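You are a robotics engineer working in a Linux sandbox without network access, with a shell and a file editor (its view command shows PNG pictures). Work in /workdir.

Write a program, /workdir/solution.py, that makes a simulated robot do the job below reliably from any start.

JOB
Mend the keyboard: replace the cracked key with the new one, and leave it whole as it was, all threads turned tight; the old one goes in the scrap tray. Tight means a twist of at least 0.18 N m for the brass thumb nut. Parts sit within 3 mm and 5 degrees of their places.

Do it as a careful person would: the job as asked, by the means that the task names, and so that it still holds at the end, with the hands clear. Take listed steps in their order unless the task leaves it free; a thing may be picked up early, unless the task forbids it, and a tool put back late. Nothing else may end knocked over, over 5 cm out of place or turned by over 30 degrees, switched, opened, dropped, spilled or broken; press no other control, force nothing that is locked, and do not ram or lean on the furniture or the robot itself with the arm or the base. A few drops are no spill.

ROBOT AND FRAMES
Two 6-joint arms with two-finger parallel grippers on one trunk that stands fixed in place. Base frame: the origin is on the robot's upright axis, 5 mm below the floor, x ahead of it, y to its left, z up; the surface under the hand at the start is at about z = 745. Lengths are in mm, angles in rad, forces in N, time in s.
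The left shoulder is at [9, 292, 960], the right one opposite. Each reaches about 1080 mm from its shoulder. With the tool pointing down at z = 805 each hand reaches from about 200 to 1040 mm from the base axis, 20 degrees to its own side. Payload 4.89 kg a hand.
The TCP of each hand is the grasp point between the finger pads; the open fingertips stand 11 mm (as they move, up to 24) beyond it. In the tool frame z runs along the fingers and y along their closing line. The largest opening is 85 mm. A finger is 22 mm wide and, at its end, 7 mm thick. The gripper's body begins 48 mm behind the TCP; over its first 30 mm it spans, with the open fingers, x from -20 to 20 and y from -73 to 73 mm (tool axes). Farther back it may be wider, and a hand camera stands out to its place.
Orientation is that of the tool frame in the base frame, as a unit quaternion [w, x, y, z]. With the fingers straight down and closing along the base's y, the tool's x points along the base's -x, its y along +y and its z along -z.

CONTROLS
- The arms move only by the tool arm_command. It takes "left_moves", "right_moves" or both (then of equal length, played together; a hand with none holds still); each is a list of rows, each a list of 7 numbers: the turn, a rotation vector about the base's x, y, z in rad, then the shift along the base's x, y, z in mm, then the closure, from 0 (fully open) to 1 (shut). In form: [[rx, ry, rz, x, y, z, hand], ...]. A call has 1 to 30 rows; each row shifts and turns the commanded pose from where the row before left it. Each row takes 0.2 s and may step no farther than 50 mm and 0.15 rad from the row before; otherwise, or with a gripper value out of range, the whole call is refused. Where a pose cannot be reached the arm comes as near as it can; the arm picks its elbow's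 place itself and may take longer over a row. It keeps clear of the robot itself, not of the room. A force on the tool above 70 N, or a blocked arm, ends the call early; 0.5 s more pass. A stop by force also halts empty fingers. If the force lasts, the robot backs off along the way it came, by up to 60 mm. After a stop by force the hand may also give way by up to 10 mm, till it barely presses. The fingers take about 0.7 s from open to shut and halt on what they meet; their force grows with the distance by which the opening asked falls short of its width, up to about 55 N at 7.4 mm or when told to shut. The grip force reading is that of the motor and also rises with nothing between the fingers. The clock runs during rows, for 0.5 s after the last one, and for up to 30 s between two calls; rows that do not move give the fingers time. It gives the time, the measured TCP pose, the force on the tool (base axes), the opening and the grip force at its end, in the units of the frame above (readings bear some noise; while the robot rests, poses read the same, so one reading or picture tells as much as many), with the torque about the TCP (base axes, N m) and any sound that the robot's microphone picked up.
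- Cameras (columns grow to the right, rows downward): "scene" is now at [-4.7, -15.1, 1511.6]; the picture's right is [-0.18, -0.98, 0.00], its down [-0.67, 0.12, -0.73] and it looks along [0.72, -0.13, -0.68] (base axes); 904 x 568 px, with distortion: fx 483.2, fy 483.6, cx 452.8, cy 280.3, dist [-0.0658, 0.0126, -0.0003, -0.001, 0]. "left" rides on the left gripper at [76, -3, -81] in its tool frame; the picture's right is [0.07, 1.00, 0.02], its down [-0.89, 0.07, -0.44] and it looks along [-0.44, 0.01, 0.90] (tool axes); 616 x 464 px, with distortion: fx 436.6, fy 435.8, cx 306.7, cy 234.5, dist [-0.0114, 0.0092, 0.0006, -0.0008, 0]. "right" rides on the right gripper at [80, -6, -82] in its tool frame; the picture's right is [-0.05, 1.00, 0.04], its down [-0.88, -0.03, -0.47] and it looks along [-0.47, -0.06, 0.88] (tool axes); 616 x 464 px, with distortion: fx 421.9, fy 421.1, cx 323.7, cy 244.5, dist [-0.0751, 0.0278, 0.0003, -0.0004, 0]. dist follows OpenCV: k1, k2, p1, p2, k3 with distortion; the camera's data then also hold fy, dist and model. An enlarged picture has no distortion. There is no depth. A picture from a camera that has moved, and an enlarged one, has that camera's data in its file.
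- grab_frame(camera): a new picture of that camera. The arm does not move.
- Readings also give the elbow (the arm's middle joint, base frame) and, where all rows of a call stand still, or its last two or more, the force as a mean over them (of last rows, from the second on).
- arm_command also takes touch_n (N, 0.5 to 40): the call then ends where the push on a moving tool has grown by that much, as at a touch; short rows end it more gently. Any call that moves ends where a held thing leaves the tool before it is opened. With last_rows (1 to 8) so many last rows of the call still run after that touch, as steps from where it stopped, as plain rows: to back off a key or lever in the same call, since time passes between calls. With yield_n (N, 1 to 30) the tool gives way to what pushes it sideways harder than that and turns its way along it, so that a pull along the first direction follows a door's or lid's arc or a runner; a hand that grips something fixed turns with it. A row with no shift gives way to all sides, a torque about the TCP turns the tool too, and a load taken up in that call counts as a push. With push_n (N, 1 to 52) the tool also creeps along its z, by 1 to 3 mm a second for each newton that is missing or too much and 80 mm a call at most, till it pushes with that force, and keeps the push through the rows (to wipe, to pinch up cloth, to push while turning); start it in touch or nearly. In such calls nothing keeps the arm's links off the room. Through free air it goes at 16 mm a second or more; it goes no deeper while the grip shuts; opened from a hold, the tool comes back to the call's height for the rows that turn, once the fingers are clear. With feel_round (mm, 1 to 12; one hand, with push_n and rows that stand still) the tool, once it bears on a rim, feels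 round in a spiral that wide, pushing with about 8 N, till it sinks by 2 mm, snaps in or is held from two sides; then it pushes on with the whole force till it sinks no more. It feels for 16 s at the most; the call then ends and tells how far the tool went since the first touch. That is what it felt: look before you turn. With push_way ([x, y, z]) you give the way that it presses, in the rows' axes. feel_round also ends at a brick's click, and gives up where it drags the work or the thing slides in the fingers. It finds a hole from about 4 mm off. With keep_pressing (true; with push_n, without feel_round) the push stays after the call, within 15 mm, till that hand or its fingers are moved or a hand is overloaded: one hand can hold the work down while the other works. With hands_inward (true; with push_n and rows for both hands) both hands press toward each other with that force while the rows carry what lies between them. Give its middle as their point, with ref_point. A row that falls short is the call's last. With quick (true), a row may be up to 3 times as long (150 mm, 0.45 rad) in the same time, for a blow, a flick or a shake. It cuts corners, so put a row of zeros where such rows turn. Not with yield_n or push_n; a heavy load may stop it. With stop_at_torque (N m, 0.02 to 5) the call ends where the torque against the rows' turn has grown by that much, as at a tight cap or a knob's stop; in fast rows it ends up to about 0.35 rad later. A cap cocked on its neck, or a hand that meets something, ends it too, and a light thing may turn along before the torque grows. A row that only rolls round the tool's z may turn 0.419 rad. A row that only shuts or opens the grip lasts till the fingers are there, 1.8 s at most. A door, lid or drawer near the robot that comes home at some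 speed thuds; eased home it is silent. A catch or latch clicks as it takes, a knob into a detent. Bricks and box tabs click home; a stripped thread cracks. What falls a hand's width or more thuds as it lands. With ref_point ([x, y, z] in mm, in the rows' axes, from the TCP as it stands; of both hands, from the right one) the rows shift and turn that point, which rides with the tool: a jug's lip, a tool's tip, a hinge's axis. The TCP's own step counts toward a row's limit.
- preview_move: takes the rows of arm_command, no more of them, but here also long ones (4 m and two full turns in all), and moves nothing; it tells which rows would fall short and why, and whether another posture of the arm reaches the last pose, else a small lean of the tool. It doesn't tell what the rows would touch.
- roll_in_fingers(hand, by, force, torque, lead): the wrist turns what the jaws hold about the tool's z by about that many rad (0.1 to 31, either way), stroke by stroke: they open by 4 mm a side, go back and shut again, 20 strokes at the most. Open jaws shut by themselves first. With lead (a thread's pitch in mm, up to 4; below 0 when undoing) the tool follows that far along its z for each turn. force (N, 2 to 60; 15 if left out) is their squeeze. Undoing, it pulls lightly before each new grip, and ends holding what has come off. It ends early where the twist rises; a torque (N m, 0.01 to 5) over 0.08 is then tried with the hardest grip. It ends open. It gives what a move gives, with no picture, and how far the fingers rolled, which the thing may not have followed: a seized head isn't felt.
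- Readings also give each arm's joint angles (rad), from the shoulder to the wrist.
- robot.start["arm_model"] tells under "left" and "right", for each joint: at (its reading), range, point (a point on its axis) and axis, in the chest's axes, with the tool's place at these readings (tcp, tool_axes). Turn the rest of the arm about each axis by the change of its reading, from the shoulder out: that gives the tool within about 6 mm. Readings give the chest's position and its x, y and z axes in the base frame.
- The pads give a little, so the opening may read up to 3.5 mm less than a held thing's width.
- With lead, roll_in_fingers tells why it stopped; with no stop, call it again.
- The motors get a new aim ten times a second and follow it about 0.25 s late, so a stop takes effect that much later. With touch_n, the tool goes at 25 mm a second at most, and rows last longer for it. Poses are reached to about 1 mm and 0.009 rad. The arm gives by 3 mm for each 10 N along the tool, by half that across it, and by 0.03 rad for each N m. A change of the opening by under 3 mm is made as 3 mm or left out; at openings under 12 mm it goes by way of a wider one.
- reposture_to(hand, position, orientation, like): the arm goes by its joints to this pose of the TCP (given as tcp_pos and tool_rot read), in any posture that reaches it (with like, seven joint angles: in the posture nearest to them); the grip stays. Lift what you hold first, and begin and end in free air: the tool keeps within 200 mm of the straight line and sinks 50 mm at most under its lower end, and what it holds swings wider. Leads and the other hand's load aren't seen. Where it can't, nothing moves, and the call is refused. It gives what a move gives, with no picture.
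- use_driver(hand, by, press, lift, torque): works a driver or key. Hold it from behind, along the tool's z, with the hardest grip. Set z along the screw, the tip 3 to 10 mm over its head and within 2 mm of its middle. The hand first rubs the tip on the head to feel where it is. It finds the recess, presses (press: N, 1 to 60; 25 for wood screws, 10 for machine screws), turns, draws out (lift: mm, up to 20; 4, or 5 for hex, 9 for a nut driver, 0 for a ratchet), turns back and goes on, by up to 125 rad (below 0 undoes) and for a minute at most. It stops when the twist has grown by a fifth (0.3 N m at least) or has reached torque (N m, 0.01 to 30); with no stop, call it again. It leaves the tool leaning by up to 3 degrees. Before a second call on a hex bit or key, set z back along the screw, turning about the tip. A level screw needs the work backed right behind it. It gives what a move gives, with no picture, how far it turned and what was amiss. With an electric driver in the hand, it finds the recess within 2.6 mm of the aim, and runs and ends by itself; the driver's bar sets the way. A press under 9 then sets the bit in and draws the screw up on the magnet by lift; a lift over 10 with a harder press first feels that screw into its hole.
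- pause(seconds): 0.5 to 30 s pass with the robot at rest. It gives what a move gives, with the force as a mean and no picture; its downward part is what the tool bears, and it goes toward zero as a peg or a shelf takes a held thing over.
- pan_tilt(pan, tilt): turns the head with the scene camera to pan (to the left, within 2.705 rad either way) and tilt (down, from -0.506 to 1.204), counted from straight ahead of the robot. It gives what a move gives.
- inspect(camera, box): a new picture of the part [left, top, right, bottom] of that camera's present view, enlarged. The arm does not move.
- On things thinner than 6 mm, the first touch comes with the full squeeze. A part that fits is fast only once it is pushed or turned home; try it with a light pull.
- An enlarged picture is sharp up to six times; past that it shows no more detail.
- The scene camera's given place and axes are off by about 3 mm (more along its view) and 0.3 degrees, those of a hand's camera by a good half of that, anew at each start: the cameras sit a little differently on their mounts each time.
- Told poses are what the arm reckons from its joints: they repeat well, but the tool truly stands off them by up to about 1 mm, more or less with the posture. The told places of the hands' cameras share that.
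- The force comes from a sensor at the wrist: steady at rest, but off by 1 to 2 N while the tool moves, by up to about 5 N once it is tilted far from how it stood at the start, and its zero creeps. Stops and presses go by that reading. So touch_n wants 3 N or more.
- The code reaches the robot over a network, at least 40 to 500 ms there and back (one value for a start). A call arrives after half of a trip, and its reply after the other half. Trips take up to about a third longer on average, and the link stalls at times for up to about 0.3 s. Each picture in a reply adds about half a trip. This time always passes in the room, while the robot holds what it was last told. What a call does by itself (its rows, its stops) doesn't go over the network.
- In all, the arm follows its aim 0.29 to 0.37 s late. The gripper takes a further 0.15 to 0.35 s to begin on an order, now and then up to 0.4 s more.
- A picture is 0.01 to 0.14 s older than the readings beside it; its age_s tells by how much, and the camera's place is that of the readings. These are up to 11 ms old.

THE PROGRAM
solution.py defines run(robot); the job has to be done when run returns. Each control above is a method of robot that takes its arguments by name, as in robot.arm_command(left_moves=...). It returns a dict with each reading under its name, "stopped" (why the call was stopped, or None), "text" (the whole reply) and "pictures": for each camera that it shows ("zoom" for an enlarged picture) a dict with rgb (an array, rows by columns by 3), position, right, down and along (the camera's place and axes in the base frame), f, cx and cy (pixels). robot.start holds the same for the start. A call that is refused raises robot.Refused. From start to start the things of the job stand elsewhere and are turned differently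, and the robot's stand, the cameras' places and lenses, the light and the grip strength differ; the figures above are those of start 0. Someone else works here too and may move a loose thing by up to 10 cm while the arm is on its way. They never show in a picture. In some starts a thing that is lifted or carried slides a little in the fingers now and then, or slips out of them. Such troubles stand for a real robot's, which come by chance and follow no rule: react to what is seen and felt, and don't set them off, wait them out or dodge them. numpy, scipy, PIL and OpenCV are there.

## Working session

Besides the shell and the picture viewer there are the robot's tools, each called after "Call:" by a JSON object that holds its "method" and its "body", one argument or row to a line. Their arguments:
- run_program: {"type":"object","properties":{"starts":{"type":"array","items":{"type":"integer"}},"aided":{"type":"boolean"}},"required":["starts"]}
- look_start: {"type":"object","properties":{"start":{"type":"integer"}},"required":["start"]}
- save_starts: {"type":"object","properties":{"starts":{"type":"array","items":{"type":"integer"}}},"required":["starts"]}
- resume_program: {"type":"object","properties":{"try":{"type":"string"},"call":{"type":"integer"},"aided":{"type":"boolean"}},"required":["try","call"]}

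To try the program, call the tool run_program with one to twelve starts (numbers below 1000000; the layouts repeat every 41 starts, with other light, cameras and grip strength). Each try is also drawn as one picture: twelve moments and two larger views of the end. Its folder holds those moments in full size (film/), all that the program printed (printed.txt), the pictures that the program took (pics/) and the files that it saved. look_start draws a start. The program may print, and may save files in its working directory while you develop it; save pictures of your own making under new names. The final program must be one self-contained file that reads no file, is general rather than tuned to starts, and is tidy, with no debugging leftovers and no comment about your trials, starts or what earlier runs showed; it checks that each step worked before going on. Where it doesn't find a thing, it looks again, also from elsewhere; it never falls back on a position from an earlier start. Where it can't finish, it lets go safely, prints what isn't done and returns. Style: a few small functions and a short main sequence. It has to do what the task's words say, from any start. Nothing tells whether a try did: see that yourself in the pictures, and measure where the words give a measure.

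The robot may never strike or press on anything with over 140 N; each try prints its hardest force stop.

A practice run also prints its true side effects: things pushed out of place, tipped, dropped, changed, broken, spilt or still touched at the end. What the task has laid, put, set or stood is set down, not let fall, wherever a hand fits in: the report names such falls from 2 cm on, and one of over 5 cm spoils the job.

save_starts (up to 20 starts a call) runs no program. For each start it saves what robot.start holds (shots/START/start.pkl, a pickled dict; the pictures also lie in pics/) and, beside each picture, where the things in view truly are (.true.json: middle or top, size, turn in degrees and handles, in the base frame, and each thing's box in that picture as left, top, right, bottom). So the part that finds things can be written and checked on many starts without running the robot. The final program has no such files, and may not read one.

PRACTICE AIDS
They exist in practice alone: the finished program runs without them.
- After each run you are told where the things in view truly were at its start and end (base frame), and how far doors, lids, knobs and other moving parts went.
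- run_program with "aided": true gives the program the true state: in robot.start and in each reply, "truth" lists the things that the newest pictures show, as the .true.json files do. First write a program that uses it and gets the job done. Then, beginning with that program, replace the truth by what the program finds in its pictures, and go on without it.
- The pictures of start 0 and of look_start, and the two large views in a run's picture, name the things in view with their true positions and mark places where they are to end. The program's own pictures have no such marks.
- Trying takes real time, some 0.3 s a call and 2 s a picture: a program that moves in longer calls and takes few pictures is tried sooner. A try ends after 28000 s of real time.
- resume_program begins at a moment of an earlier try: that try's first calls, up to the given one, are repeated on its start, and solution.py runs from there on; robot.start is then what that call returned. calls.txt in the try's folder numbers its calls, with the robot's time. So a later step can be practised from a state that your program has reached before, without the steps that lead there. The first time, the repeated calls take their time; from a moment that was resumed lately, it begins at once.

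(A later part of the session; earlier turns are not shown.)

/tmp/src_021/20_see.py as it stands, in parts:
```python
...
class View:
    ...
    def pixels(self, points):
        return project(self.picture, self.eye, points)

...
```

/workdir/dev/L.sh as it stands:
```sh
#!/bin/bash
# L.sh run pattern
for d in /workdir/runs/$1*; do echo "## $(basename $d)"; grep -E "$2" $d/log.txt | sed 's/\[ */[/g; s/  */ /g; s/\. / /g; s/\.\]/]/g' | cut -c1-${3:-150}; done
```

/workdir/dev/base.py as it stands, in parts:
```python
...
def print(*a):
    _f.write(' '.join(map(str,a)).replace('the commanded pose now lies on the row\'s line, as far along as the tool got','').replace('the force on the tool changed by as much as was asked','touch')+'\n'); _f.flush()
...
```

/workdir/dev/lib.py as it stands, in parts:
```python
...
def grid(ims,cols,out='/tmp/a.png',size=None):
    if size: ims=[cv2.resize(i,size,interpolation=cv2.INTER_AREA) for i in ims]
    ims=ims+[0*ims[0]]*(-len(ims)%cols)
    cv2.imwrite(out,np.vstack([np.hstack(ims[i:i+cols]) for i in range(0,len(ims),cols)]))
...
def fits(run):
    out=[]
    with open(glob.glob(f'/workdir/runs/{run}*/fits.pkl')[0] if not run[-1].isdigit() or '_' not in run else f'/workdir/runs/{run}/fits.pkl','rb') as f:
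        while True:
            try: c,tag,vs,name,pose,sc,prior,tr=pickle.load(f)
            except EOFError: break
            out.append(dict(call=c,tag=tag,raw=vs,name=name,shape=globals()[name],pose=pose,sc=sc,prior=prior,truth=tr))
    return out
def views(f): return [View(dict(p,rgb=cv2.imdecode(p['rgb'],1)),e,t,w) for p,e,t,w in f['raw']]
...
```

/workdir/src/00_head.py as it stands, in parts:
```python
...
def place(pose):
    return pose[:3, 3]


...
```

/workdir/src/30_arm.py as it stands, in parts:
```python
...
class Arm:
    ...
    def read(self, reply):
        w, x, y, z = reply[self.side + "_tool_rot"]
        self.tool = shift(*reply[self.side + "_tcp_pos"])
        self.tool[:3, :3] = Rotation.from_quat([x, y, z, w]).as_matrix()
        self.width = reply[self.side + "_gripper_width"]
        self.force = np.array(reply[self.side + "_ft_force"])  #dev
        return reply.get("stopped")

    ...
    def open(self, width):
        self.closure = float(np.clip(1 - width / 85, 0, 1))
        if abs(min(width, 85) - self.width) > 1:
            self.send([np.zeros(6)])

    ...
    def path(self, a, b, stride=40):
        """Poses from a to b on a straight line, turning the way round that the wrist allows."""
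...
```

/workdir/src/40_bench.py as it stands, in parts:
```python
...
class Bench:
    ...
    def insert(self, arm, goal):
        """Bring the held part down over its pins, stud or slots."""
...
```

Call:
{"method": "run_program", "body": {
  "starts": [2,5,6,8,10,11,12,13],
  "aided": true
}}

```text
start 2: the program ran to its end; ended at 1297 s after 239 calls; force stops 0; side effects: none; picture: runs/022_start2/film.png
truly, at the start (base frame, mm): c piano key middle [488.0, 159.0, 792.0], turned -79.0 degrees; c sharp piano key middle [517.0, 154.0, 792.0], turned -79.0 degrees; new key middle [540.0, -94.0, 759.0], turned 103.0 degrees; d sharp piano key middle [522.0, 124.0, 792.0], turned -79.0 degrees; e piano key middle [497.0, 109.0, 792.0], turned -79.0 degrees; f piano key middle [502.0, 85.0, 792.0], turned -79.0 degrees; f sharp piano key middle [530.0, 81.0, 792.0], turned -79.0 degrees; g piano key middle [506.0, 60.0, 792.0], turned -79.0 degrees; g sharp piano key middle [536.0, 52.0, 792.0], turned -79.0 degrees; a piano key middle [511.0, 35.0, 792.0], turned -79.0 degrees; a sharp piano key middle [541.0, 24.0, 792.0], turned -79.0 degrees; b piano key middle [515.0, 10.0, 792.0], turned -79.0 degrees; key stop rail middle [581.0, 99.0, 808.0], turned -79.0 degrees; name board middle [482.0, 81.0, 825.0], turned -79.0 degrees; brass thumb nut middle [562.0, 205.0, 822.0], turned -79.0 degrees; brass thumb nut middle [601.0, -6.0, 822.0], turned -79.0 degrees
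truly, at the end (base frame, mm): c piano key middle [488.0, 159.0, 792.0], turned -79.0 degrees; c sharp piano key middle [517.0, 154.0, 792.0], turned -79.0 degrees; new key middle [492.0, 134.0, 792.0], turned -79.0 degrees; d sharp piano key middle [522.0, 124.0, 792.0], turned -79.0 degrees; e piano key middle [497.0, 109.0, 792.0], turned -79.0 degrees; f piano key middle [502.0, 85.0, 792.0], turned -79.0 degrees; f sharp piano key middle [530.0, 81.0, 792.0], turned -79.0 degrees; g piano key middle [506.0, 60.0, 792.0], turned -79.0 degrees; g sharp piano key middle [536.0, 52.0, 792.0], turned -79.0 degrees; a piano key middle [511.0, 35.0, 792.0], turned -79.0 degrees; a sharp piano key middle [541.0, 24.0, 792.0], turned -79.0 degrees; b piano key middle [515.0, 10.0, 792.0], turned -79.0 degrees; key stop rail middle [581.0, 99.0, 808.0], turned -79.0 degrees; name board middle [482.0, 82.0, 825.0], turned -79.0 degrees; brass thumb nut middle [562.0, 205.0, 822.0], turned 40.0 degrees; brass thumb nut middle [601.0, -6.0, 822.0], turned -151.0 degrees
The keyboard is mended.

start 5: the program ran to its end; ended at 1197 s after 254 calls; force stops 0; side effects: none; picture: runs/022_start5/film.png
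truly, at the start (base frame, mm): c piano key middle [562.0, 151.0, 784.0], turned -77.0 degrees; c sharp piano key middle [590.0, 148.0, 785.0], turned -77.0 degrees; new key middle [607.0, -84.0, 753.0], turned -84.0 degrees; d sharp piano key middle [596.0, 120.0, 785.0], turned -77.0 degrees; e piano key middle [572.0, 104.0, 784.0], turned -77.0 degrees; f piano key middle [578.0, 81.0, 784.0], turned -77.0 degrees; f sharp piano key middle [605.0, 78.0, 785.0], turned -77.0 degrees; g piano key middle [583.0, 58.0, 784.0], turned -77.0 degrees; g sharp piano key middle [611.0, 52.0, 785.0], turned -77.0 degrees; a piano key middle [588.0, 34.0, 784.0], turned -77.0 degrees; a sharp piano key middle [617.0, 25.0, 785.0], turned -77.0 degrees; b piano key middle [593.0, 11.0, 784.0], turned -77.0 degrees; key stop rail middle [653.0, 98.0, 799.0], turned -77.0 degrees; name board middle [559.0, 77.0, 816.0], turned -77.0 degrees; brass thumb nut middle [631.0, 198.0, 813.0], turned -77.0 degrees; brass thumb nut middle [676.0, -2.0, 813.0], turned -77.0 degrees
truly, at the end (base frame, mm): c piano key middle [562.0, 151.0, 784.0], turned -77.0 degrees; c sharp piano key middle [590.0, 148.0, 785.0], turned -77.0 degrees; new key middle [567.0, 128.0, 784.0], turned -77.0 degrees; d sharp piano key middle [596.0, 119.0, 785.0], turned -77.0 degrees; e piano key middle [572.0, 104.0, 784.0], turned -77.0 degrees; f piano key middle [578.0, 81.0, 784.0], turned -77.0 degrees; f sharp piano key middle [605.0, 78.0, 785.0], turned -77.0 degrees; g piano key middle [583.0, 58.0, 784.0], turned -77.0 degrees; g sharp piano key middle [611.0, 52.0, 785.0], turned -77.0 degrees; a piano key middle [588.0, 34.0, 784.0], turned -77.0 degrees; a sharp piano key middle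 [617.0, 25.0, 785.0], turned -77.0 degrees; b piano key middle [593.0, 11.0, 784.0], turned -77.0 degrees; key stop rail middle [652.0, 98.0, 799.0], turned -77.0 degrees; name board middle [559.0, 78.0, 816.0], turned -77.0 degrees; brass thumb nut middle [631.0, 198.0, 813.0], turned -127.0 degrees; brass thumb nut middle [676.0, -2.0, 813.0], turned -135.0 degrees
The keyboard is mended.

start 6: the program ran to its end; ended at 1085 s after 238 calls; force stops 0; side effects: none; picture: runs/022_start6/film.png
truly, at the start (base frame, mm): c piano key middle [656.0, 99.0, 781.0], turned -92.0 degrees; c sharp piano key middle [680.0, 90.0, 781.0], turned -92.0 degrees; new key middle [602.0, -125.0, 753.0], turned -91.0 degrees; d sharp piano key middle [679.0, 63.0, 781.0], turned -92.0 degrees; e piano key middle [655.0, 55.0, 781.0], turned -92.0 degrees; f piano key middle [654.0, 33.0, 781.0], turned -92.0 degrees; f sharp piano key middle [678.0, 25.0, 781.0], turned -92.0 degrees; g piano key middle [653.0, 11.0, 781.0], turned -92.0 degrees; g sharp piano key middle [677.0, 0.0, 781.0], turned -92.0 degrees; a piano key middle [653.0, -11.0, 781.0], turned -92.0 degrees; a sharp piano key middle [676.0, -25.0, 781.0], turned -92.0 degrees; b piano key middle [652.0, -33.0, 781.0], turned -92.0 degrees; key stop rail middle [725.0, 31.0, 795.0], turned -92.0 degrees; name board middle [637.0, 34.0, 810.0], turned -92.0 degrees; brass thumb nut middle [728.0, 125.0, 807.0], turned -92.0 degrees; brass thumb nut middle [722.0, -62.0, 807.0], turned -92.0 degrees
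truly, at the end (base frame, mm): c piano key middle [656.0, 99.0, 781.0], turned -92.0 degrees; c sharp piano key middle [680.0, 90.0, 781.0], turned -92.0 degrees; new key middle [655.0, 77.0, 781.0], turned -91.0 degrees; d sharp piano key middle [679.0, 63.0, 781.0], turned -92.0 degrees; e piano key middle [655.0, 55.0, 781.0], turned -92.0 degrees; f piano key middle [654.0, 33.0, 781.0], turned -92.0 degrees; f sharp piano key middle [678.0, 25.0, 781.0], turned -92.0 degrees; g piano key middle [653.0, 11.0, 781.0], turned -92.0 degrees; g sharp piano key middle [677.0, 0.0, 781.0], turned -92.0 degrees; a piano key middle [653.0, -11.0, 781.0], turned -92.0 degrees; a sharp piano key middle [676.0, -25.0, 781.0], turned -92.0 degrees; b piano key middle [652.0, -33.0, 781.0], turned -92.0 degrees; key stop rail middle [725.0, 32.0, 795.0], turned -91.0 degrees; name board middle [637.0, 34.0, 810.0], turned -91.0 degrees; brass thumb nut middle [728.0, 125.0, 807.0], turned -64.0 degrees; brass thumb nut middle [722.0, -62.0, 807.0], turned -80.0 degrees
The keyboard is mended.

start 8: the program ran to its end; ended at 1324 s after 233 calls; force stops 0; side effects: none; picture: runs/022_start8/film.png
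truly, at the start (base frame, mm): c piano key middle [635.0, 215.0, 791.0], turned -102.0 degrees; c sharp piano key middle [657.0, 201.0, 792.0], turned -102.0 degrees; new key middle [690.0, -31.0, 774.0], turned 69.0 degrees; d sharp piano key middle [651.0, 175.0, 792.0], turned -102.0 degrees; e piano key middle [625.0, 171.0, 791.0], turned -102.0 degrees; f piano key middle [621.0, 149.0, 791.0], turned -102.0 degrees; f sharp piano key middle [643.0, 136.0, 792.0], turned -102.0 degrees; g piano key middle [616.0, 127.0, 791.0], turned -102.0 degrees; g sharp piano key middle [638.0, 111.0, 792.0], turned -102.0 degrees; a piano key middle [612.0, 105.0, 791.0], turned -102.0 degrees; a sharp piano key middle [633.0, 86.0, 792.0], turned -102.0 degrees; b piano key middle [607.0, 84.0, 791.0], turned -102.0 degrees; key stop rail middle [692.0, 134.0, 806.0], turned -102.0 degrees; name board middle [604.0, 153.0, 821.0], turned -102.0 degrees; brass thumb nut middle [711.0, 228.0, 818.0], turned -102.0 degrees; brass thumb nut middle [672.0, 41.0, 818.0], turned -102.0 degrees
truly, at the end (base frame, mm): c piano key middle [635.0, 215.0, 791.0], turned -102.0 degrees; c sharp piano key middle [657.0, 201.0, 792.0], turned -102.0 degrees; new key middle [630.0, 193.0, 791.0], turned -102.0 degrees; d sharp piano key middle [651.0, 175.0, 792.0], turned -102.0 degrees; e piano key middle [625.0, 171.0, 791.0], turned -102.0 degrees; f piano key middle [621.0, 149.0, 791.0], turned -102.0 degrees; f sharp piano key middle [643.0, 136.0, 792.0], turned -102.0 degrees; g piano key middle [616.0, 127.0, 791.0], turned -102.0 degrees; g sharp piano key middle [638.0, 111.0, 792.0], turned -102.0 degrees; a piano key middle [612.0, 105.0, 791.0], turned -102.0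 degrees; a sharp piano key middle [633.0, 86.0, 792.0], turned -102.0 degrees; b piano key middle [607.0, 84.0, 791.0], turned -102.0 degrees; key stop rail middle [691.0, 134.0, 806.0], turned -102.0 degrees; name board middle [603.0, 152.0, 821.0], turned -102.0 degrees; brass thumb nut middle [711.0, 228.0, 818.0], turned 137.0 degrees; brass thumb nut middle [672.0, 41.0, 818.0], turned 125.0 degrees
The keyboard is mended.

start 10: the program ran to its end; ended at 1352 s after 266 calls; force stops 0; side effects: none; picture: runs/022_start10/film.png
truly, at the start (base frame, mm): c piano key middle [521.0, 245.0, 784.0], turned -92.0 degrees; c sharp piano key middle [546.0, 235.0, 784.0], turned -92.0 degrees; new key middle [504.0, -47.0, 766.0], turned -94.0 degrees; d sharp piano key middle [545.0, 208.0, 784.0], turned -92.0 degrees; e piano key middle [519.0, 200.0, 784.0], turned -92.0 degrees; f piano key middle [518.0, 177.0, 784.0], turned -92.0 degrees; f sharp piano key middle [543.0, 168.0, 784.0], turned -92.0 degrees; g piano key middle [518.0, 154.0, 784.0], turned -92.0 degrees; g sharp piano key middle [542.0, 142.0, 784.0], turned -92.0 degrees; a piano key middle [517.0, 132.0, 784.0], turned -92.0 degrees; a sharp piano key middle [541.0, 116.0, 784.0], turned -92.0 degrees; b piano key middle [516.0, 109.0, 784.0], turned -92.0 degrees; key stop rail middle [592.0, 174.0, 798.0], turned -92.0 degrees; name board middle [501.0, 178.0, 814.0], turned -92.0 degrees; brass thumb nut middle [595.0, 271.0, 811.0], turned -92.0 degrees; brass thumb nut middle [588.0, 78.0, 811.0], turned -92.0 degrees
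truly, at the end (base frame, mm): c piano key middle [521.0, 245.0, 784.0], turned -92.0 degrees; c sharp piano key middle [546.0, 235.0, 784.0], turned -92.0 degrees; new key middle [520.0, 223.0, 784.0], turned -92.0 degrees; d sharp piano key middle [545.0, 208.0, 784.0], turned -92.0 degrees; e piano key middle [519.0, 200.0, 784.0], turned -92.0 degrees; f piano key middle [518.0, 177.0, 784.0], turned -92.0 degrees; f sharp piano key middle [543.0, 168.0, 784.0], turned -92.0 degrees; g piano key middle [518.0, 154.0, 784.0], turned -92.0 degrees; g sharp piano key middle [542.0, 142.0, 784.0], turned -92.0 degrees; a piano key middle [517.0, 132.0, 784.0], turned -92.0 degrees; a sharp piano key middle [541.0, 116.0, 784.0], turned -92.0 degrees; b piano key middle [516.0, 109.0, 784.0], turned -92.0 degrees; key stop rail middle [591.0, 174.0, 798.0], turned -92.0 degrees; name board middle [500.0, 177.0, 814.0], turned -92.0 degrees; brass thumb nut middle [595.0, 271.0, 811.0], turned -81.0 degrees; brass thumb nut middle [588.0, 78.0, 811.0], turned -92.0 degrees
The keyboard is mended.

start 11: the program ran to its end; ended at 1258 s after 234 calls; force stops 0; side effects: none; picture: runs/022_start11/film.png
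truly, at the start (base frame, mm): c piano key middle [544.0, 230.0, 779.0], turned -95.0 degrees; c sharp piano key middle [568.0, 218.0, 779.0], turned -95.0 degrees; new key middle [492.0, -41.0, 757.0], turned -97.0 degrees; d sharp piano key middle [566.0, 190.0, 779.0], turned -95.0 degrees; e piano key middle [539.0, 183.0, 779.0], turned -95.0 degrees; f piano key middle [537.0, 160.0, 779.0], turned -95.0 degrees; f sharp piano key middle [562.0, 149.0, 779.0], turned -95.0 degrees; g piano key middle [535.0, 136.0, 779.0], turned -95.0 degrees; g sharp piano key middle [559.0, 122.0, 779.0], turned -95.0 degrees; a piano key middle [533.0, 113.0, 779.0], turned -95.0 degrees; a sharp piano key middle [557.0, 96.0, 779.0], turned -95.0 degrees; b piano key middle [530.0, 90.0, 779.0], turned -95.0 degrees; key stop rail middle [612.0, 153.0, 794.0], turned -95.0 degrees; name board middle [519.0, 161.0, 810.0], turned -95.0 degrees; brass thumb nut middle [622.0, 252.0, 807.0], turned -95.0 degrees; brass thumb nut middle [603.0, 53.0, 807.0], turned -95.0 degrees
truly, at the end (base frame, mm): c piano key middle [544.0, 230.0, 779.0], turned -95.0 degrees; c sharp piano key middle [568.0, 218.0, 779.0], turned -95.0 degrees; new key middle [541.0, 206.0, 779.0], turned -95.0 degrees; d sharp piano key middle [566.0, 190.0, 779.0], turned -95.0 degrees; e piano key middle [539.0, 183.0, 779.0], turned -95.0 degrees; f piano key middle [537.0, 160.0, 779.0], turned -95.0 degrees; f sharp piano key middle [562.0, 149.0, 779.0], turned -95.0 degrees; g piano key middle [535.0, 136.0, 779.0], turned -95.0 degrees; g sharp piano key middle [559.0, 122.0, 779.0], turned -95.0 degrees; a piano key middle [533.0, 113.0, 779.0], turned -95.0 degrees; a sharp piano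 key middle [557.0, 96.0, 779.0], turned -95.0 degrees; b piano key middle [530.0, 90.0, 779.0], turned -95.0 degrees; key stop rail middle [612.0, 153.0, 794.0], turned -95.0 degrees; name board middle [518.0, 161.0, 810.0], turned -95.0 degrees; brass thumb nut middle [622.0, 252.0, 807.0], turned -177.0 degrees; brass thumb nut middle [603.0, 53.0, 807.0], turned 172.0 degrees
The keyboard is mended.

start 12: the program ran to its end; ended at 1089 s after 214 calls; force stops 0; side effects: none; picture: runs/022_start12/film.png
truly, at the start (base frame, mm): c piano key middle [488.0, 198.0, 776.0], turned -76.0 degrees; c sharp piano key middle [514.0, 196.0, 776.0], turned -76.0 degrees; new key middle [532.0, -88.0, 759.0], turned 97.0 degrees; d sharp piano key middle [521.0, 170.0, 776.0], turned -76.0 degrees; e piano key middle [499.0, 156.0, 776.0], turned -76.0 degrees; f piano key middle [505.0, 134.0, 776.0], turned -76.0 degrees; f sharp piano key middle [530.0, 133.0, 776.0], turned -76.0 degrees; g piano key middle [510.0, 113.0, 776.0], turned -76.0 degrees; g sharp piano key middle [537.0, 108.0, 776.0], turned -76.0 degrees; a piano key middle [516.0, 91.0, 776.0], turned -76.0 degrees; a sharp piano key middle [543.0, 84.0, 776.0], turned -76.0 degrees; b piano key middle [521.0, 70.0, 776.0], turned -76.0 degrees; key stop rail middle [574.0, 152.0, 790.0], turned -76.0 degrees; name board middle [488.0, 130.0, 805.0], turned -76.0 degrees; brass thumb nut middle [550.0, 243.0, 802.0], turned -76.0 degrees; brass thumb nut middle [597.0, 61.0, 802.0], turned -76.0 degrees
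truly, at the end (base frame, mm): c piano key middle [488.0, 198.0, 776.0], turned -76.0 degrees; c sharp piano key middle [514.0, 196.0, 776.0], turned -76.0 degrees; new key middle [493.0, 177.0, 776.0], turned -75.0 degrees; d sharp piano key middle [521.0, 170.0, 776.0], turned -76.0 degrees; e piano key middle [499.0, 156.0, 776.0], turned -76.0 degrees; f piano key middle [505.0, 134.0, 776.0], turned -76.0 degrees; f sharp piano key middle [530.0, 133.0, 776.0], turned -76.0 degrees; g piano key middle [510.0, 113.0, 776.0], turned -76.0 degrees; g sharp piano key middle [537.0, 108.0, 776.0], turned -76.0 degrees; a piano key middle [516.0, 91.0, 776.0], turned -76.0 degrees; a sharp piano key middle [543.0, 84.0, 776.0], turned -76.0 degrees; b piano key middle [521.0, 70.0, 776.0], turned -76.0 degrees; key stop rail middle [573.0, 152.0, 790.0], turned -76.0 degrees; name board middle [434.0, 453.0, 754.0], turned -76.0 degrees; brass thumb nut middle [550.0, 243.0, 802.0], turned 153.0 degrees; brass thumb nut middle [554.0, 85.0, 785.0], turned -155.0 degrees
Stopped: the thumb nut or its place is out of reach. Not done: put on the thumb nut, put on the name board

start 13: the program ran to its end; ended at 1109 s after 241 calls; force stops 0; side effects: none; picture: runs/022_start13/film.png
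truly, at the start (base frame, mm): c piano key middle [610.0, 246.0, 780.0], turned -79.0 degrees; c sharp piano key middle [637.0, 242.0, 780.0], turned -79.0 degrees; new key middle [645.0, -17.0, 762.0], turned 107.0 degrees; d sharp piano key middle [642.0, 215.0, 780.0], turned -79.0 degrees; e piano key middle [619.0, 201.0, 780.0], turned -79.0 degrees; f piano key middle [624.0, 178.0, 780.0], turned -79.0 degrees; f sharp piano key middle [650.0, 175.0, 780.0], turned -79.0 degrees; g piano key middle [628.0, 155.0, 780.0], turned -79.0 degrees; g sharp piano key middle [655.0, 149.0, 780.0], turned -79.0 degrees; a piano key middle [633.0, 132.0, 780.0], turned -79.0 degrees; a sharp piano key middle [660.0, 122.0, 780.0], turned -79.0 degrees; b piano key middle [637.0, 109.0, 780.0], turned -79.0 degrees; key stop rail middle [697.0, 192.0, 794.0], turned -79.0 degrees; name board middle [606.0, 174.0, 811.0], turned -79.0 degrees; brass thumb nut middle [678.0, 289.0, 807.0], turned -79.0 degrees; brass thumb nut middle [716.0, 95.0, 807.0], turned -79.0 degrees
truly, at the end (base frame, mm): c piano key middle [610.0, 246.0, 780.0], turned -79.0 degrees; c sharp piano key middle [637.0, 242.0, 780.0], turned -79.0 degrees; new key middle [614.0, 224.0, 780.0], turned -79.0 degrees; d sharp piano key middle [642.0, 215.0, 780.0], turned -79.0 degrees; e piano key middle [619.0, 201.0, 780.0], turned -79.0 degrees; f piano key middle [624.0, 178.0, 780.0], turned -79.0 degrees; f sharp piano key middle [650.0, 175.0, 780.0], turned -79.0 degrees; g piano key middle [628.0, 155.0, 780.0], turned -79.0 degrees; g sharp piano key middle [655.0, 149.0, 780.0], turned -79.0 degrees; a piano key middle [633.0, 132.0, 780.0], turned -79.0 degrees; a sharp piano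 key middle [660.0, 122.0, 780.0], turned -79.0 degrees; b piano key middle [637.0, 109.0, 780.0], turned -79.0 degrees; key stop rail middle [697.0, 193.0, 794.0], turned -79.0 degrees; name board middle [605.0, 175.0, 811.0], turned -79.0 degrees; brass thumb nut middle [678.0, 289.0, 807.0], turned 148.0 degrees; brass thumb nut middle [716.0, 95.0, 807.0], turned -44.0 degrees
The keyboard is mended.
```

```bash
cd /workdir && dev/L.sh 022 'TROUBLE|spotted thumb|spotted name|spotted stop|spotted crack|SOUND' 190; tail -40 runs/022_start12/log.txt | cut -c1-200
```

```text
## 022_start10
## 022_start11
## 022_start12
 204 1052 !! TROUBLE the thumb nut slipped out of the fingers
 213 1072 spotted thumb nut 3 [60.2 -34.3 0.5] 1.316 0.728 ERR [0.5 0.2 -1.2] tilt 180
 213 1072 !! TROUBLE the thumb nut or its place is out of reach
 213 1072 !! TROUBLE the thumb nut or its place is out of reach
 213 1072 !! TROUBLE the thumb nut or its place is out of reach
 213 1072 !! TROUBLE the thumb nut or its place is out of reach
 213 1072 !! TROUBLE the thumb nut or its place is out of reach
 213 1072 !! TROUBLE the thumb nut or its place is out of reach
 213 1072 !! TROUBLE the thumb nut or its place is out of reach
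## 022_start13
## 022_start2
## 022_start5
 142 660 !! TROUBLE the new key slipped out of the fingers
## 022_start6
## 022_start8
 177   825 == bring thumb nut left lean [ 0. -0.  0.] to [-93.8   0.   18.8]
 178   830 travel left [421.7 289.5 862. ] lift 0 miss [-4.9 -0.5 -2.6  0.4  0.   0.5] None
 180   830 look [ 0.   0.  -0.6  0.1 -0.3 -0.7] [-0.3 -0.4  0. ]
 180   830 confirm thumb nut 0.680 moved [ 0.   0.  -0.   0.   0.3 -0.2] ERR [-0.5  0.2 -0.3] tilt 0
 181   838 lower -0.300 [1.  0.2 1. ] 34.800
 182   840 grip thumb nut 22.900 22.606
 184   847 travel left [549.3 243.  845.6] lift 0 miss [-4.  -0.5 -2.6  0.5 -0.5 -0.1] None
 186   847 look [ 0.   0.   2.1  0.1 -0.1 -0.4] [ 0.  -1.1  0. ]
 186   847 confirm thumb nut 0.730 moved [-0.   7.1 -0.   0.1 -0.3  0. ] ERR [-0.2  0.5 -0.5] tilt 0
 186   847 aligned [ 2.9  1.3 -4.7  0.3 -0.6 24.8] 
 187   851 lower 15.800 [1.6 1.3 0.5] 22.900
 188   855    STOP stopped in row 7 (left hand): it sank and bears again, or is held from two sides; the commanded pose is now the measured one
 189   857 lower 10.300 [0.6 0.4 1.3] 22.900
 192   927 roll None [550.5, 243.2, 824.7] 34.300 {'fingers rolled': 18.675}
 193   991 roll None [550.3, 242.7, 822.5] 34.300 {'fingers rolled': 15.708}
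 194  1028 roll the twist at the wrist rose to the torque asked for [550.5, 243.3, 821.8] 34.300 {'fingers rolled': 5.306}
 197  1030 look [ 0.   0.  -0.8  0.4 -0.4 -1. ] [ 0.2 -0.4  0. ]
 197  1030 confirm thumb nut 0.640 moved [-0.4  6.9  0.3  0.2  0.6 -0.3] ERR [ 0.  -0.1 -0.2] tilt 0
 197  1030 mounted thumb nut [-0.4  6.9  1.1 -0.2  0.9  0.7]
 197  1030 == bring thumb nut left lean [ 0. -0.  0.] to [93.8  0.  18.8]
 198  1035 travel left [472.6 302.3 862. ] lift 0 miss [-0.4 -3.7  3.3 -0.  -0.3 -0.1] None
 200  1035 look [ 0.   0.  -1.9  0.2 -0.7 -0.8] [-0.2 -0.2  0. ]
 200  1035 confirm thumb nut 0.730 moved [-0.  -0.  -0.  -0.   0.  -0.3] ERR [-0.3 -0.3 -0.2] tilt 0
 201  1042 lower -0.300 [0.  1.5 0.7] 34.300
 202  1044 grip thumb nut 22.900 22.606
 204  1052    STOP stopped in row 9 (left hand): the held thing left the tool; the commanded pose is now the measured one
 204  1052 !! TROUBLE the thumb nut slipped out of the fingers
 207  1061 travel left [596.   62.4 903.1] lift 0 miss [-2.8 -3.5  3.7  1.4  1.1  0.6] None
 210  1068 travel left [593.9  61.8 903.1] lift 0 miss [ 1.6 -2.3 -6.   0.5  0.3  0.9] None
 212  1072 travel left [595.1  60.  903.1] lift 0 miss [-3.  -5.6  3.3  0.8  0.6 -0.4] None
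 213  1072 spotted thumb nut 3 [ 60.2 -34.3   0.5] 1.316 0.728 ERR [ 0.5  0.2 -1.2] tilt 180
 213  1072 !! TROUBLE the thumb nut or its place is out of reach
 213  1072 !! TROUBLE the thumb nut or its place is out of reach
 213  1072 !! TROUBLE the thumb nut or its place is out of reach
 213  1072 !! TROUBLE the thumb nut or its place is out of reach
 213  1072 !! TROUBLE the thumb nut or its place is out of reach
 213  1072 !! TROUBLE the thumb nut or its place is out of reach
 213  1072 !! TROUBLE the thumb nut or its place is out of reach
 214  1089 travel left [ 430.   469.8 1199.9] lift 0 miss [ 4.  -2.  -4.  -0.4 -1.2 -0.2] None
 214  1089 END cpu 41.272
```

View /workdir/runs/022_start12/film.png

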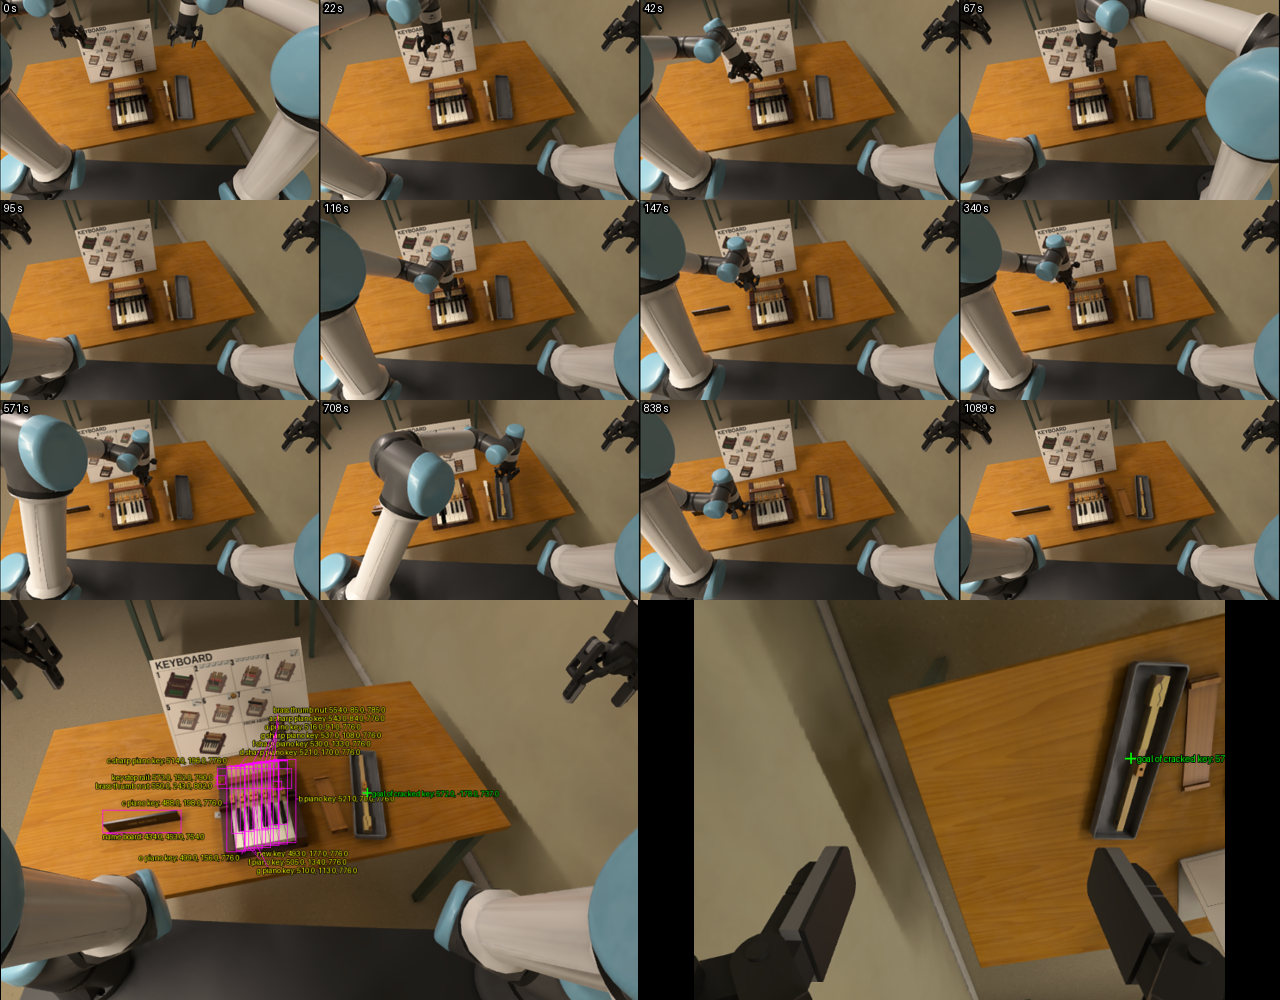

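```bash
cd /workdir && cat dev/lib.py dev/pick.py && python3 - <<'EOF'
import sys; sys.path.insert(0,'/workdir/dev'); sys.path.insert(0,'/workdir')
from lib import *
import pickle,cv2,numpy as np
def load(run):
    f=open(f'/workdir/runs/{run}/fits.pkl','rb')
    while True:
        try: yield pickle.load(f)
        except EOFError: return
ims=[]
for run,tag in (('022_start12','spot'),('021_start11','lie'),('021_start3','lie')):
    r=[x for x in load(run) if x[1]==tag][-1]
    ims.append(np.hstack([cv2.resize(cv2.imdecode(v[0]['rgb'],1)[:,:,::-1],(616,464)) for v in r[2][:3]]))
cv2.imwrite('/tmp/a.png',np.vstack(ims))
EOF
```

```text
import sys,glob,pickle,time,json
sys.path.insert(0,'/workdir/dev')
import vis
for f in sorted(glob.glob('/workdir/src/*.py')): exec(compile(open(f).read(),f,'exec'))
exec(open("/workdir/dev/spy.py").read())
np.set_printoptions(suppress=True,precision=2,linewidth=200)
def tkb(s):
    o,y,sc=vis.true_frame(s); return shift(*o)@turn(z=y),sc
def load(s):
    V=pickle.load(open(sorted(glob.glob(f'/workdir/runs/*_start{s}/views.pkl'))[-1],'rb'))
    return {k:View(*v) for k,v in V.items()}
def draw(view,items,k=1,crop=None,gamma=.7):
    im=(255*(view.picture['rgb']/255.)**gamma).astype('u1')[...,::-1]
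    im=cv2.resize(im,None,fx=k,fy=k,interpolation=cv2.INTER_CUBIC)
    for shape,pose,sc in items:
        i,p,a,sg=edges(view,shape,pose,sc)
        for q,s in zip(view.pixels(p),sg):
            cv2.circle(im,tuple(np.round(((q+.5)*k-.5)*16).astype(int)),16,(255,255,0) if s==0 else (0,255,0),-1,cv2.LINE_AA,4)
    return im
def grid(ims,cols,out='/tmp/a.png',size=None):
    if size: ims=[cv2.resize(i,size,interpolation=cv2.INTER_AREA) for i in ims]
    ims=ims+[0*ims[0]]*(-len(ims)%cols)
    cv2.imwrite(out,np.vstack([np.hstack(ims[i:i+cols]) for i in range(0,len(ims),cols)]))
def edge_report(shape,cases,minn=20,skip=lambda k:False):
    """per edge: outward offset and z offset"""
    lab=[]
    j=0
    for k,(o,z0,z1,t) in enumerate(shape.prisms):
        for e in range(len(o)):
            for zz in (z0,z1):
                d=unit(o[(e+1)%len(o)]-o[e])
                while j<len(shape.points) and shape.points[j,2]==zz and np.allclose(shape.tangents[j,:2],d):
                    lab.append((k,e if len(o)==4 else -1,zz)); j+=1
    A={}
    for v,pose,sc in cases:
        idx,px,n,g,w=match(v,shape,pose,sc,2.0)
        P=shape.points[idx];out=np.cross(shape.tangents[idx],UP)
        f=lambda Q:((v.pixels(carry(pose,sc*Q))-px)*n).sum(1)
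        r=f(P);J=np.c_[f(P+out)-r,f(P+UP)-r,f(P+[1,0,0])-r,f(P+[0,1,0])-r]
        for i,a,b,c in zip(idx,J,r,w): A.setdefault(lab[i],[]).append([*a,b,c])
    res={}
    for k in sorted(A):
        M=np.array(A[k])
        if len(M)<minn or skip(k): continue
        J=M[:,:4] if k[1]<0 else M[:,:2]; x=np.zeros(J.shape[1])
        for wd in (3,2,1,1,.6,.6,.6):
            w=M[:,5]/(1+((M[:,4]+J@x)/wd)**2)**2; x=-np.linalg.solve((J.T*w)@J+.1*np.eye(len(x)),(J.T*w)@M[:,4])
        o=shape.prisms[k[0]][0]
        if k[1]<0: c=o.mean(0); s=f'r{norm(o[0]-c)+x[0]:.2f} c({c[0]+x[2]:.2f},{c[1]+x[3]:.2f})'
        else: s=['y0','x1','y1','x0'][k[1]]+'=%.1f'%[o[0,1]-x[0],o[1,0]+x[0],o[2,1]+x[0],o[0,0]-x[0]][k[1]]
        res.setdefault(k[0],[]).append(f'{s} z{k[2]+x[1]:.1f} q{w.mean():.1f}')
    for k in res: print(k,' | '.join(res[k]))
def undist(p):
    K=np.array([[p['f'],0,p['cx']],[0,p['fy'],p['cy']],[0,0,1]]);K2=K.copy();K2[1,1]=K[0,0]
    return dict(p,rgb=cv2.undistort(p['rgb'],K,np.array(p['dist']),None,K2))
def start(s): return pickle.load(open(f'/workdir/shots/{s%41}/start.pkl','rb'))
def fits(run):
    out=[]
    with open(glob.glob(f'/workdir/runs/{run}*/fits.pkl')[0] if not run[-1].isdigit() or '_' not in run else f'/workdir/runs/{run}/fits.pkl','rb') as f:
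        while True:
            try: c,tag,vs,name,pose,sc,prior,tr=pickle.load(f)
            except EOFError: break
            out.append(dict(call=c,tag=tag,raw=vs,name=name,shape=globals()[name],pose=pose,sc=sc,prior=prior,truth=tr))
    return out
def views(f): return [View(dict(p,rgb=cv2.imdecode(p['rgb'],1)),e,t,w) for p,e,t,w in f['raw']]
def orth(v,P,S,z,ra,rb,res=.1,grid=10):
    pic=dict(v.picture,position=place(v.eye),right=v.eye[:3,0],down=v.eye[:3,1],along=v.eye[:3,2])
    return vis.ortho(pic,carry(P,S*np.array([0,0,z])),S*P[:3,0],S*P[:3,1],ra,rb,res=res,grid=grid)
# pick.py run:call[:tag] ...   overlays of chosen fits
exec(open('/workdir/dev/lib.py').read())
ims=[]
for a in sys.argv[1:]:
    run,call,*tag=a.split(':')
    for f in fits(run):
        if f['call']==int(call) and (f['tag'] in tag if tag else f['tag']!='seat'):
            for v in views(f):
                im=draw(v,[(f['shape'],f['pose'],f['sc'])]); cv2.putText(im,f"{run} {f['call']} {f['tag']}",(5,20),0,.7,(0,255,255),2); ims.append(im)
n=len(ims); cols=min(n,3) if n<=6 else 4 if n<=16 else 5
grid(ims,cols,size=(520,390) if n<=6 else (440,330) if n<=16 else (360,270))
```

View /tmp/a.png

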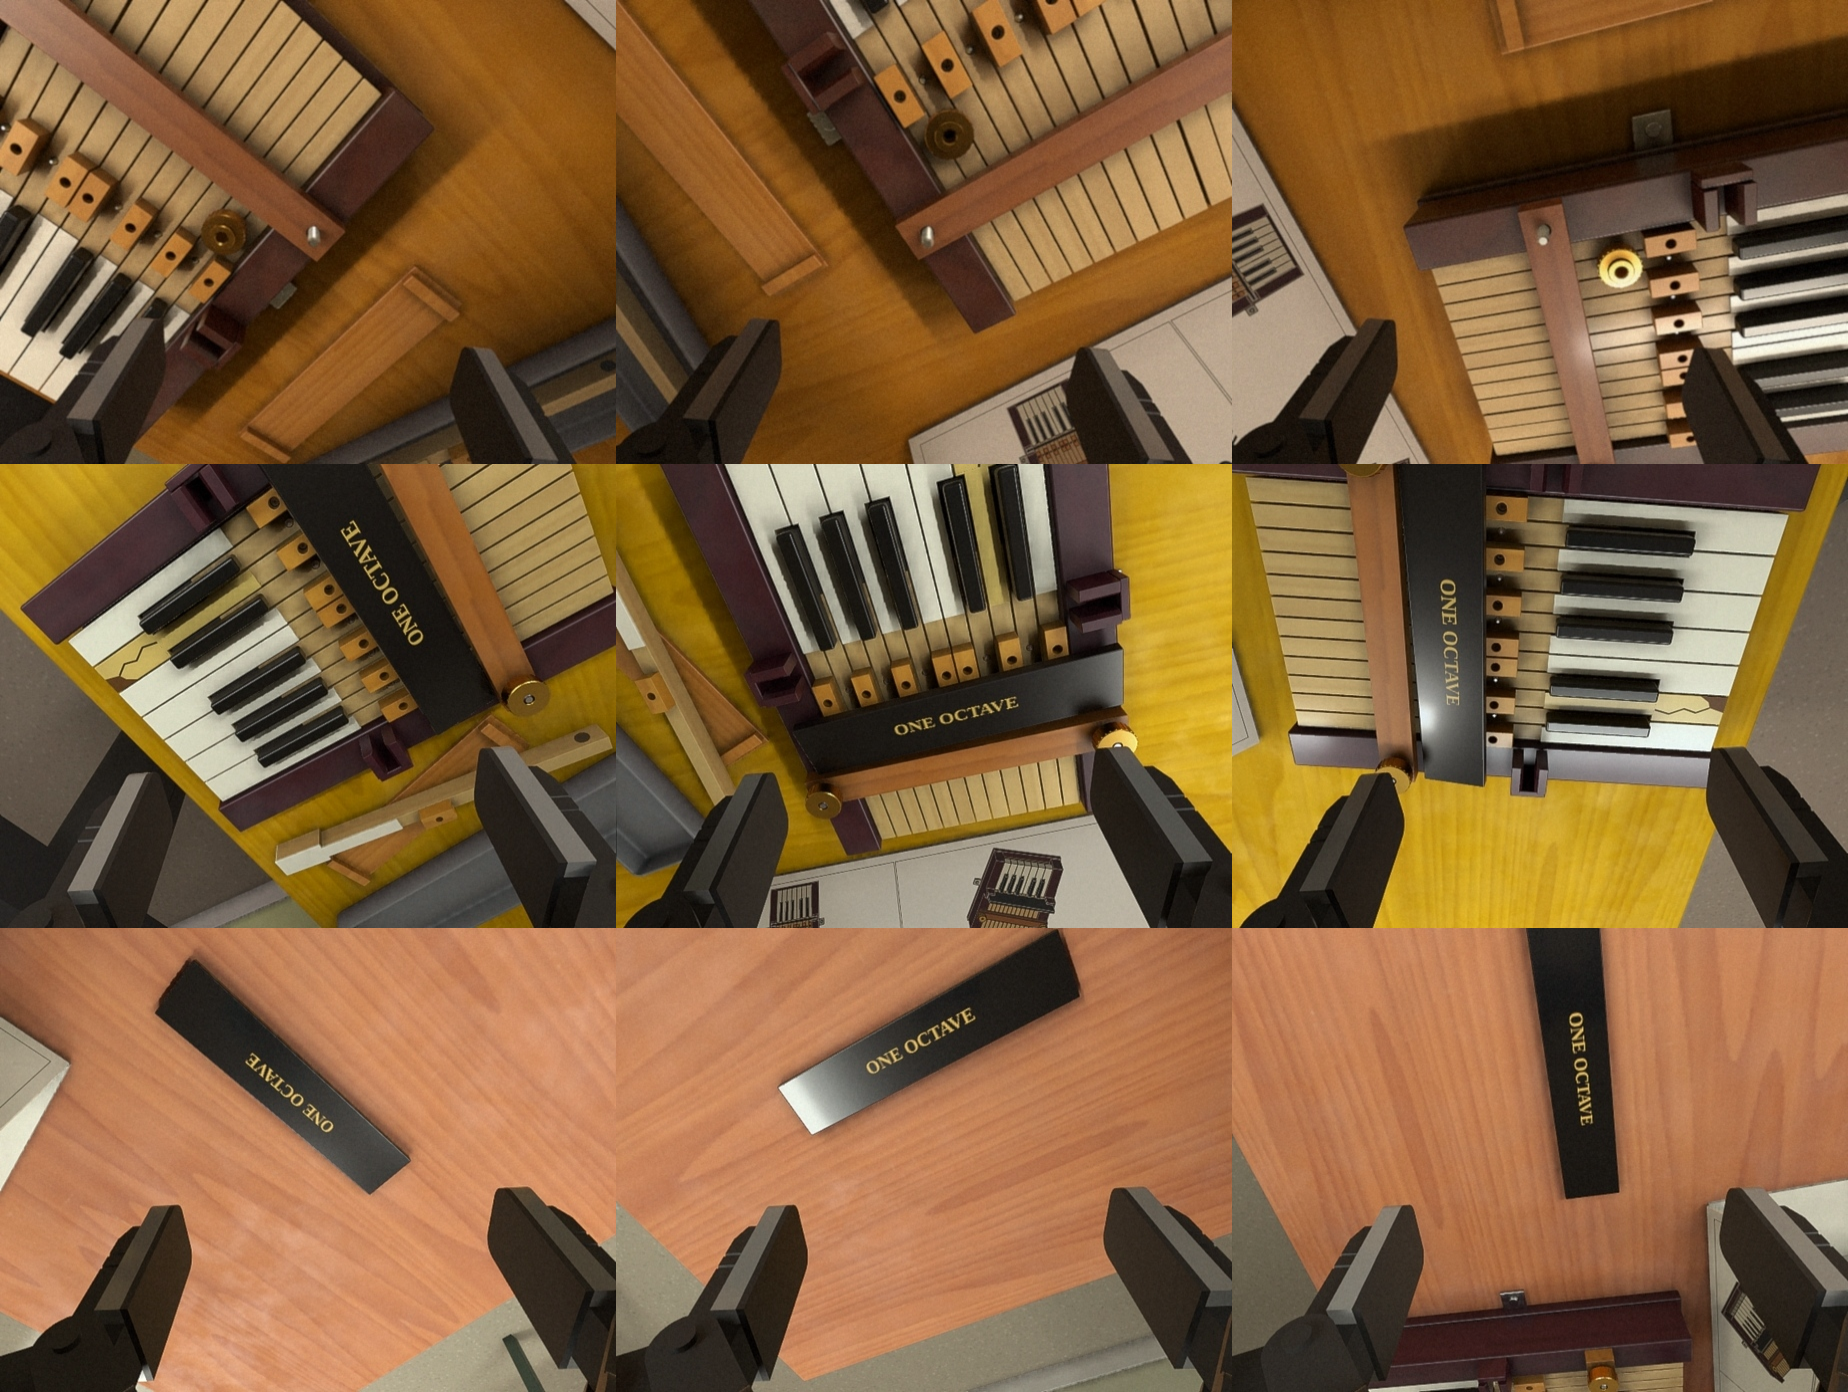

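```bash
cd /workdir && for f in runs/*/log.txt; do grep -H -A12 'slipped out' $f | grep -E 'slipped out|spotted' | sed 's/runs\///; s/\/log.txt//; s/  */ /g' | cut -c1-140; done; python3 - <<'EOF'
exec(open('/workdir/dev/lib.py').read())
f=[x for x in fits('022_start12') if x['tag']=='spot'][-1]
ims=[]
for v in views(f):
    x,y=v.pixels(place(f['pose'])).astype(int)
    ims.append(cv2.resize((255*(v.picture['rgb'][y-40:y+40,x-40:x+40,::-1]/255.)**.6).astype('u1'),None,fx=5,fy=5,interpolation=cv2.INTER_CUBIC))
grid(ims,3)
print([t for t in f['truth'] if 'nut' in t['name']], f['sc'])
EOF
```

```text
014_start16: 82 632 !! TROUBLE the thumb nut slipped out of the fingers
014_start16- 88 643 spotted thumb nut [856.9 -7.3 755.3] 0.000 0.499
014_start16- 94 656 spotted thumb nut [972.8 -23.8 754.9] -0.350 0.591
014_start16- 99 670 spotted thumb nut [ 946.5 -286. 755.1] -2.822 0.580
014_start5: 154 659 !! TROUBLE the new key slipped out of the fingers
014_start5- 159 668 spotted new key [610.9 -84.1 771. ] 0.104 0.796
019_start16: 194 862 !! TROUBLE the stop rail slipped out of the fingers
019_start16- 203 883 spotted stop rail 3 [-427.9 -35.9 -51.9] -0.019 0.639 ERR [ 1.1 -0.3 -0.6] tilt 0
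019_start2: 177 907 !! TROUBLE the cracked key slipped out of the fingers
019_start2- 187 930 spotted cracked key 3 [ 14.1 -96. 21.3] -1.516 0.303 no truth
019_start2- 191 940 spotted cracked key 1 [181.5 -89.4 -26.6] -1.528 0.742 no truth
019_start2- 191 940 spotted cracked key 1 [-439.2 -47.8 -28.2] -3.128 0.341 no truth
019_start7: 62 316 !! TROUBLE the thumb nut slipped out of the fingers
019_start7- 72 339 spotted thumb nut 3 [-188. 0.9 -44.8] -1.932 0.607 ERR [ 32.9 -86.6 -63.4] tilt 0
022_start12: 204 1052 !! TROUBLE the thumb nut slipped out of the fingers
022_start12- 213 1072 spotted thumb nut 3 [ 60.2 -34.3 0.5] 1.316 0.728 ERR [ 0.5 0.2 -1.2] tilt 180
022_start5: 142 660 !! TROUBLE the new key slipped out of the fingers
022_start5- 151 680 spotted new key 3 [167.1 -75.6 -30.6] 1.459 0.544 ERR [0.2 0.6 1.1] tilt 0
[{'name': 'brass thumb nut', 'centre': [550.0, 243.0, 802.0], 'size': [23.0, 23.0, 13.0], 'yaw': 153.0, 'tilt': 0, 'foot_top_z': [795.0, 808.0]}, {'name': 'brass thumb nut', 'centre': [554.0, 85.0, 785.0], 'size': [23.0, 23.0, 13.0], 'yaw': -155.0, 'tilt': 180, 'foot_top_z': [778.0, 792.0]}] 0.9419036926495931
```

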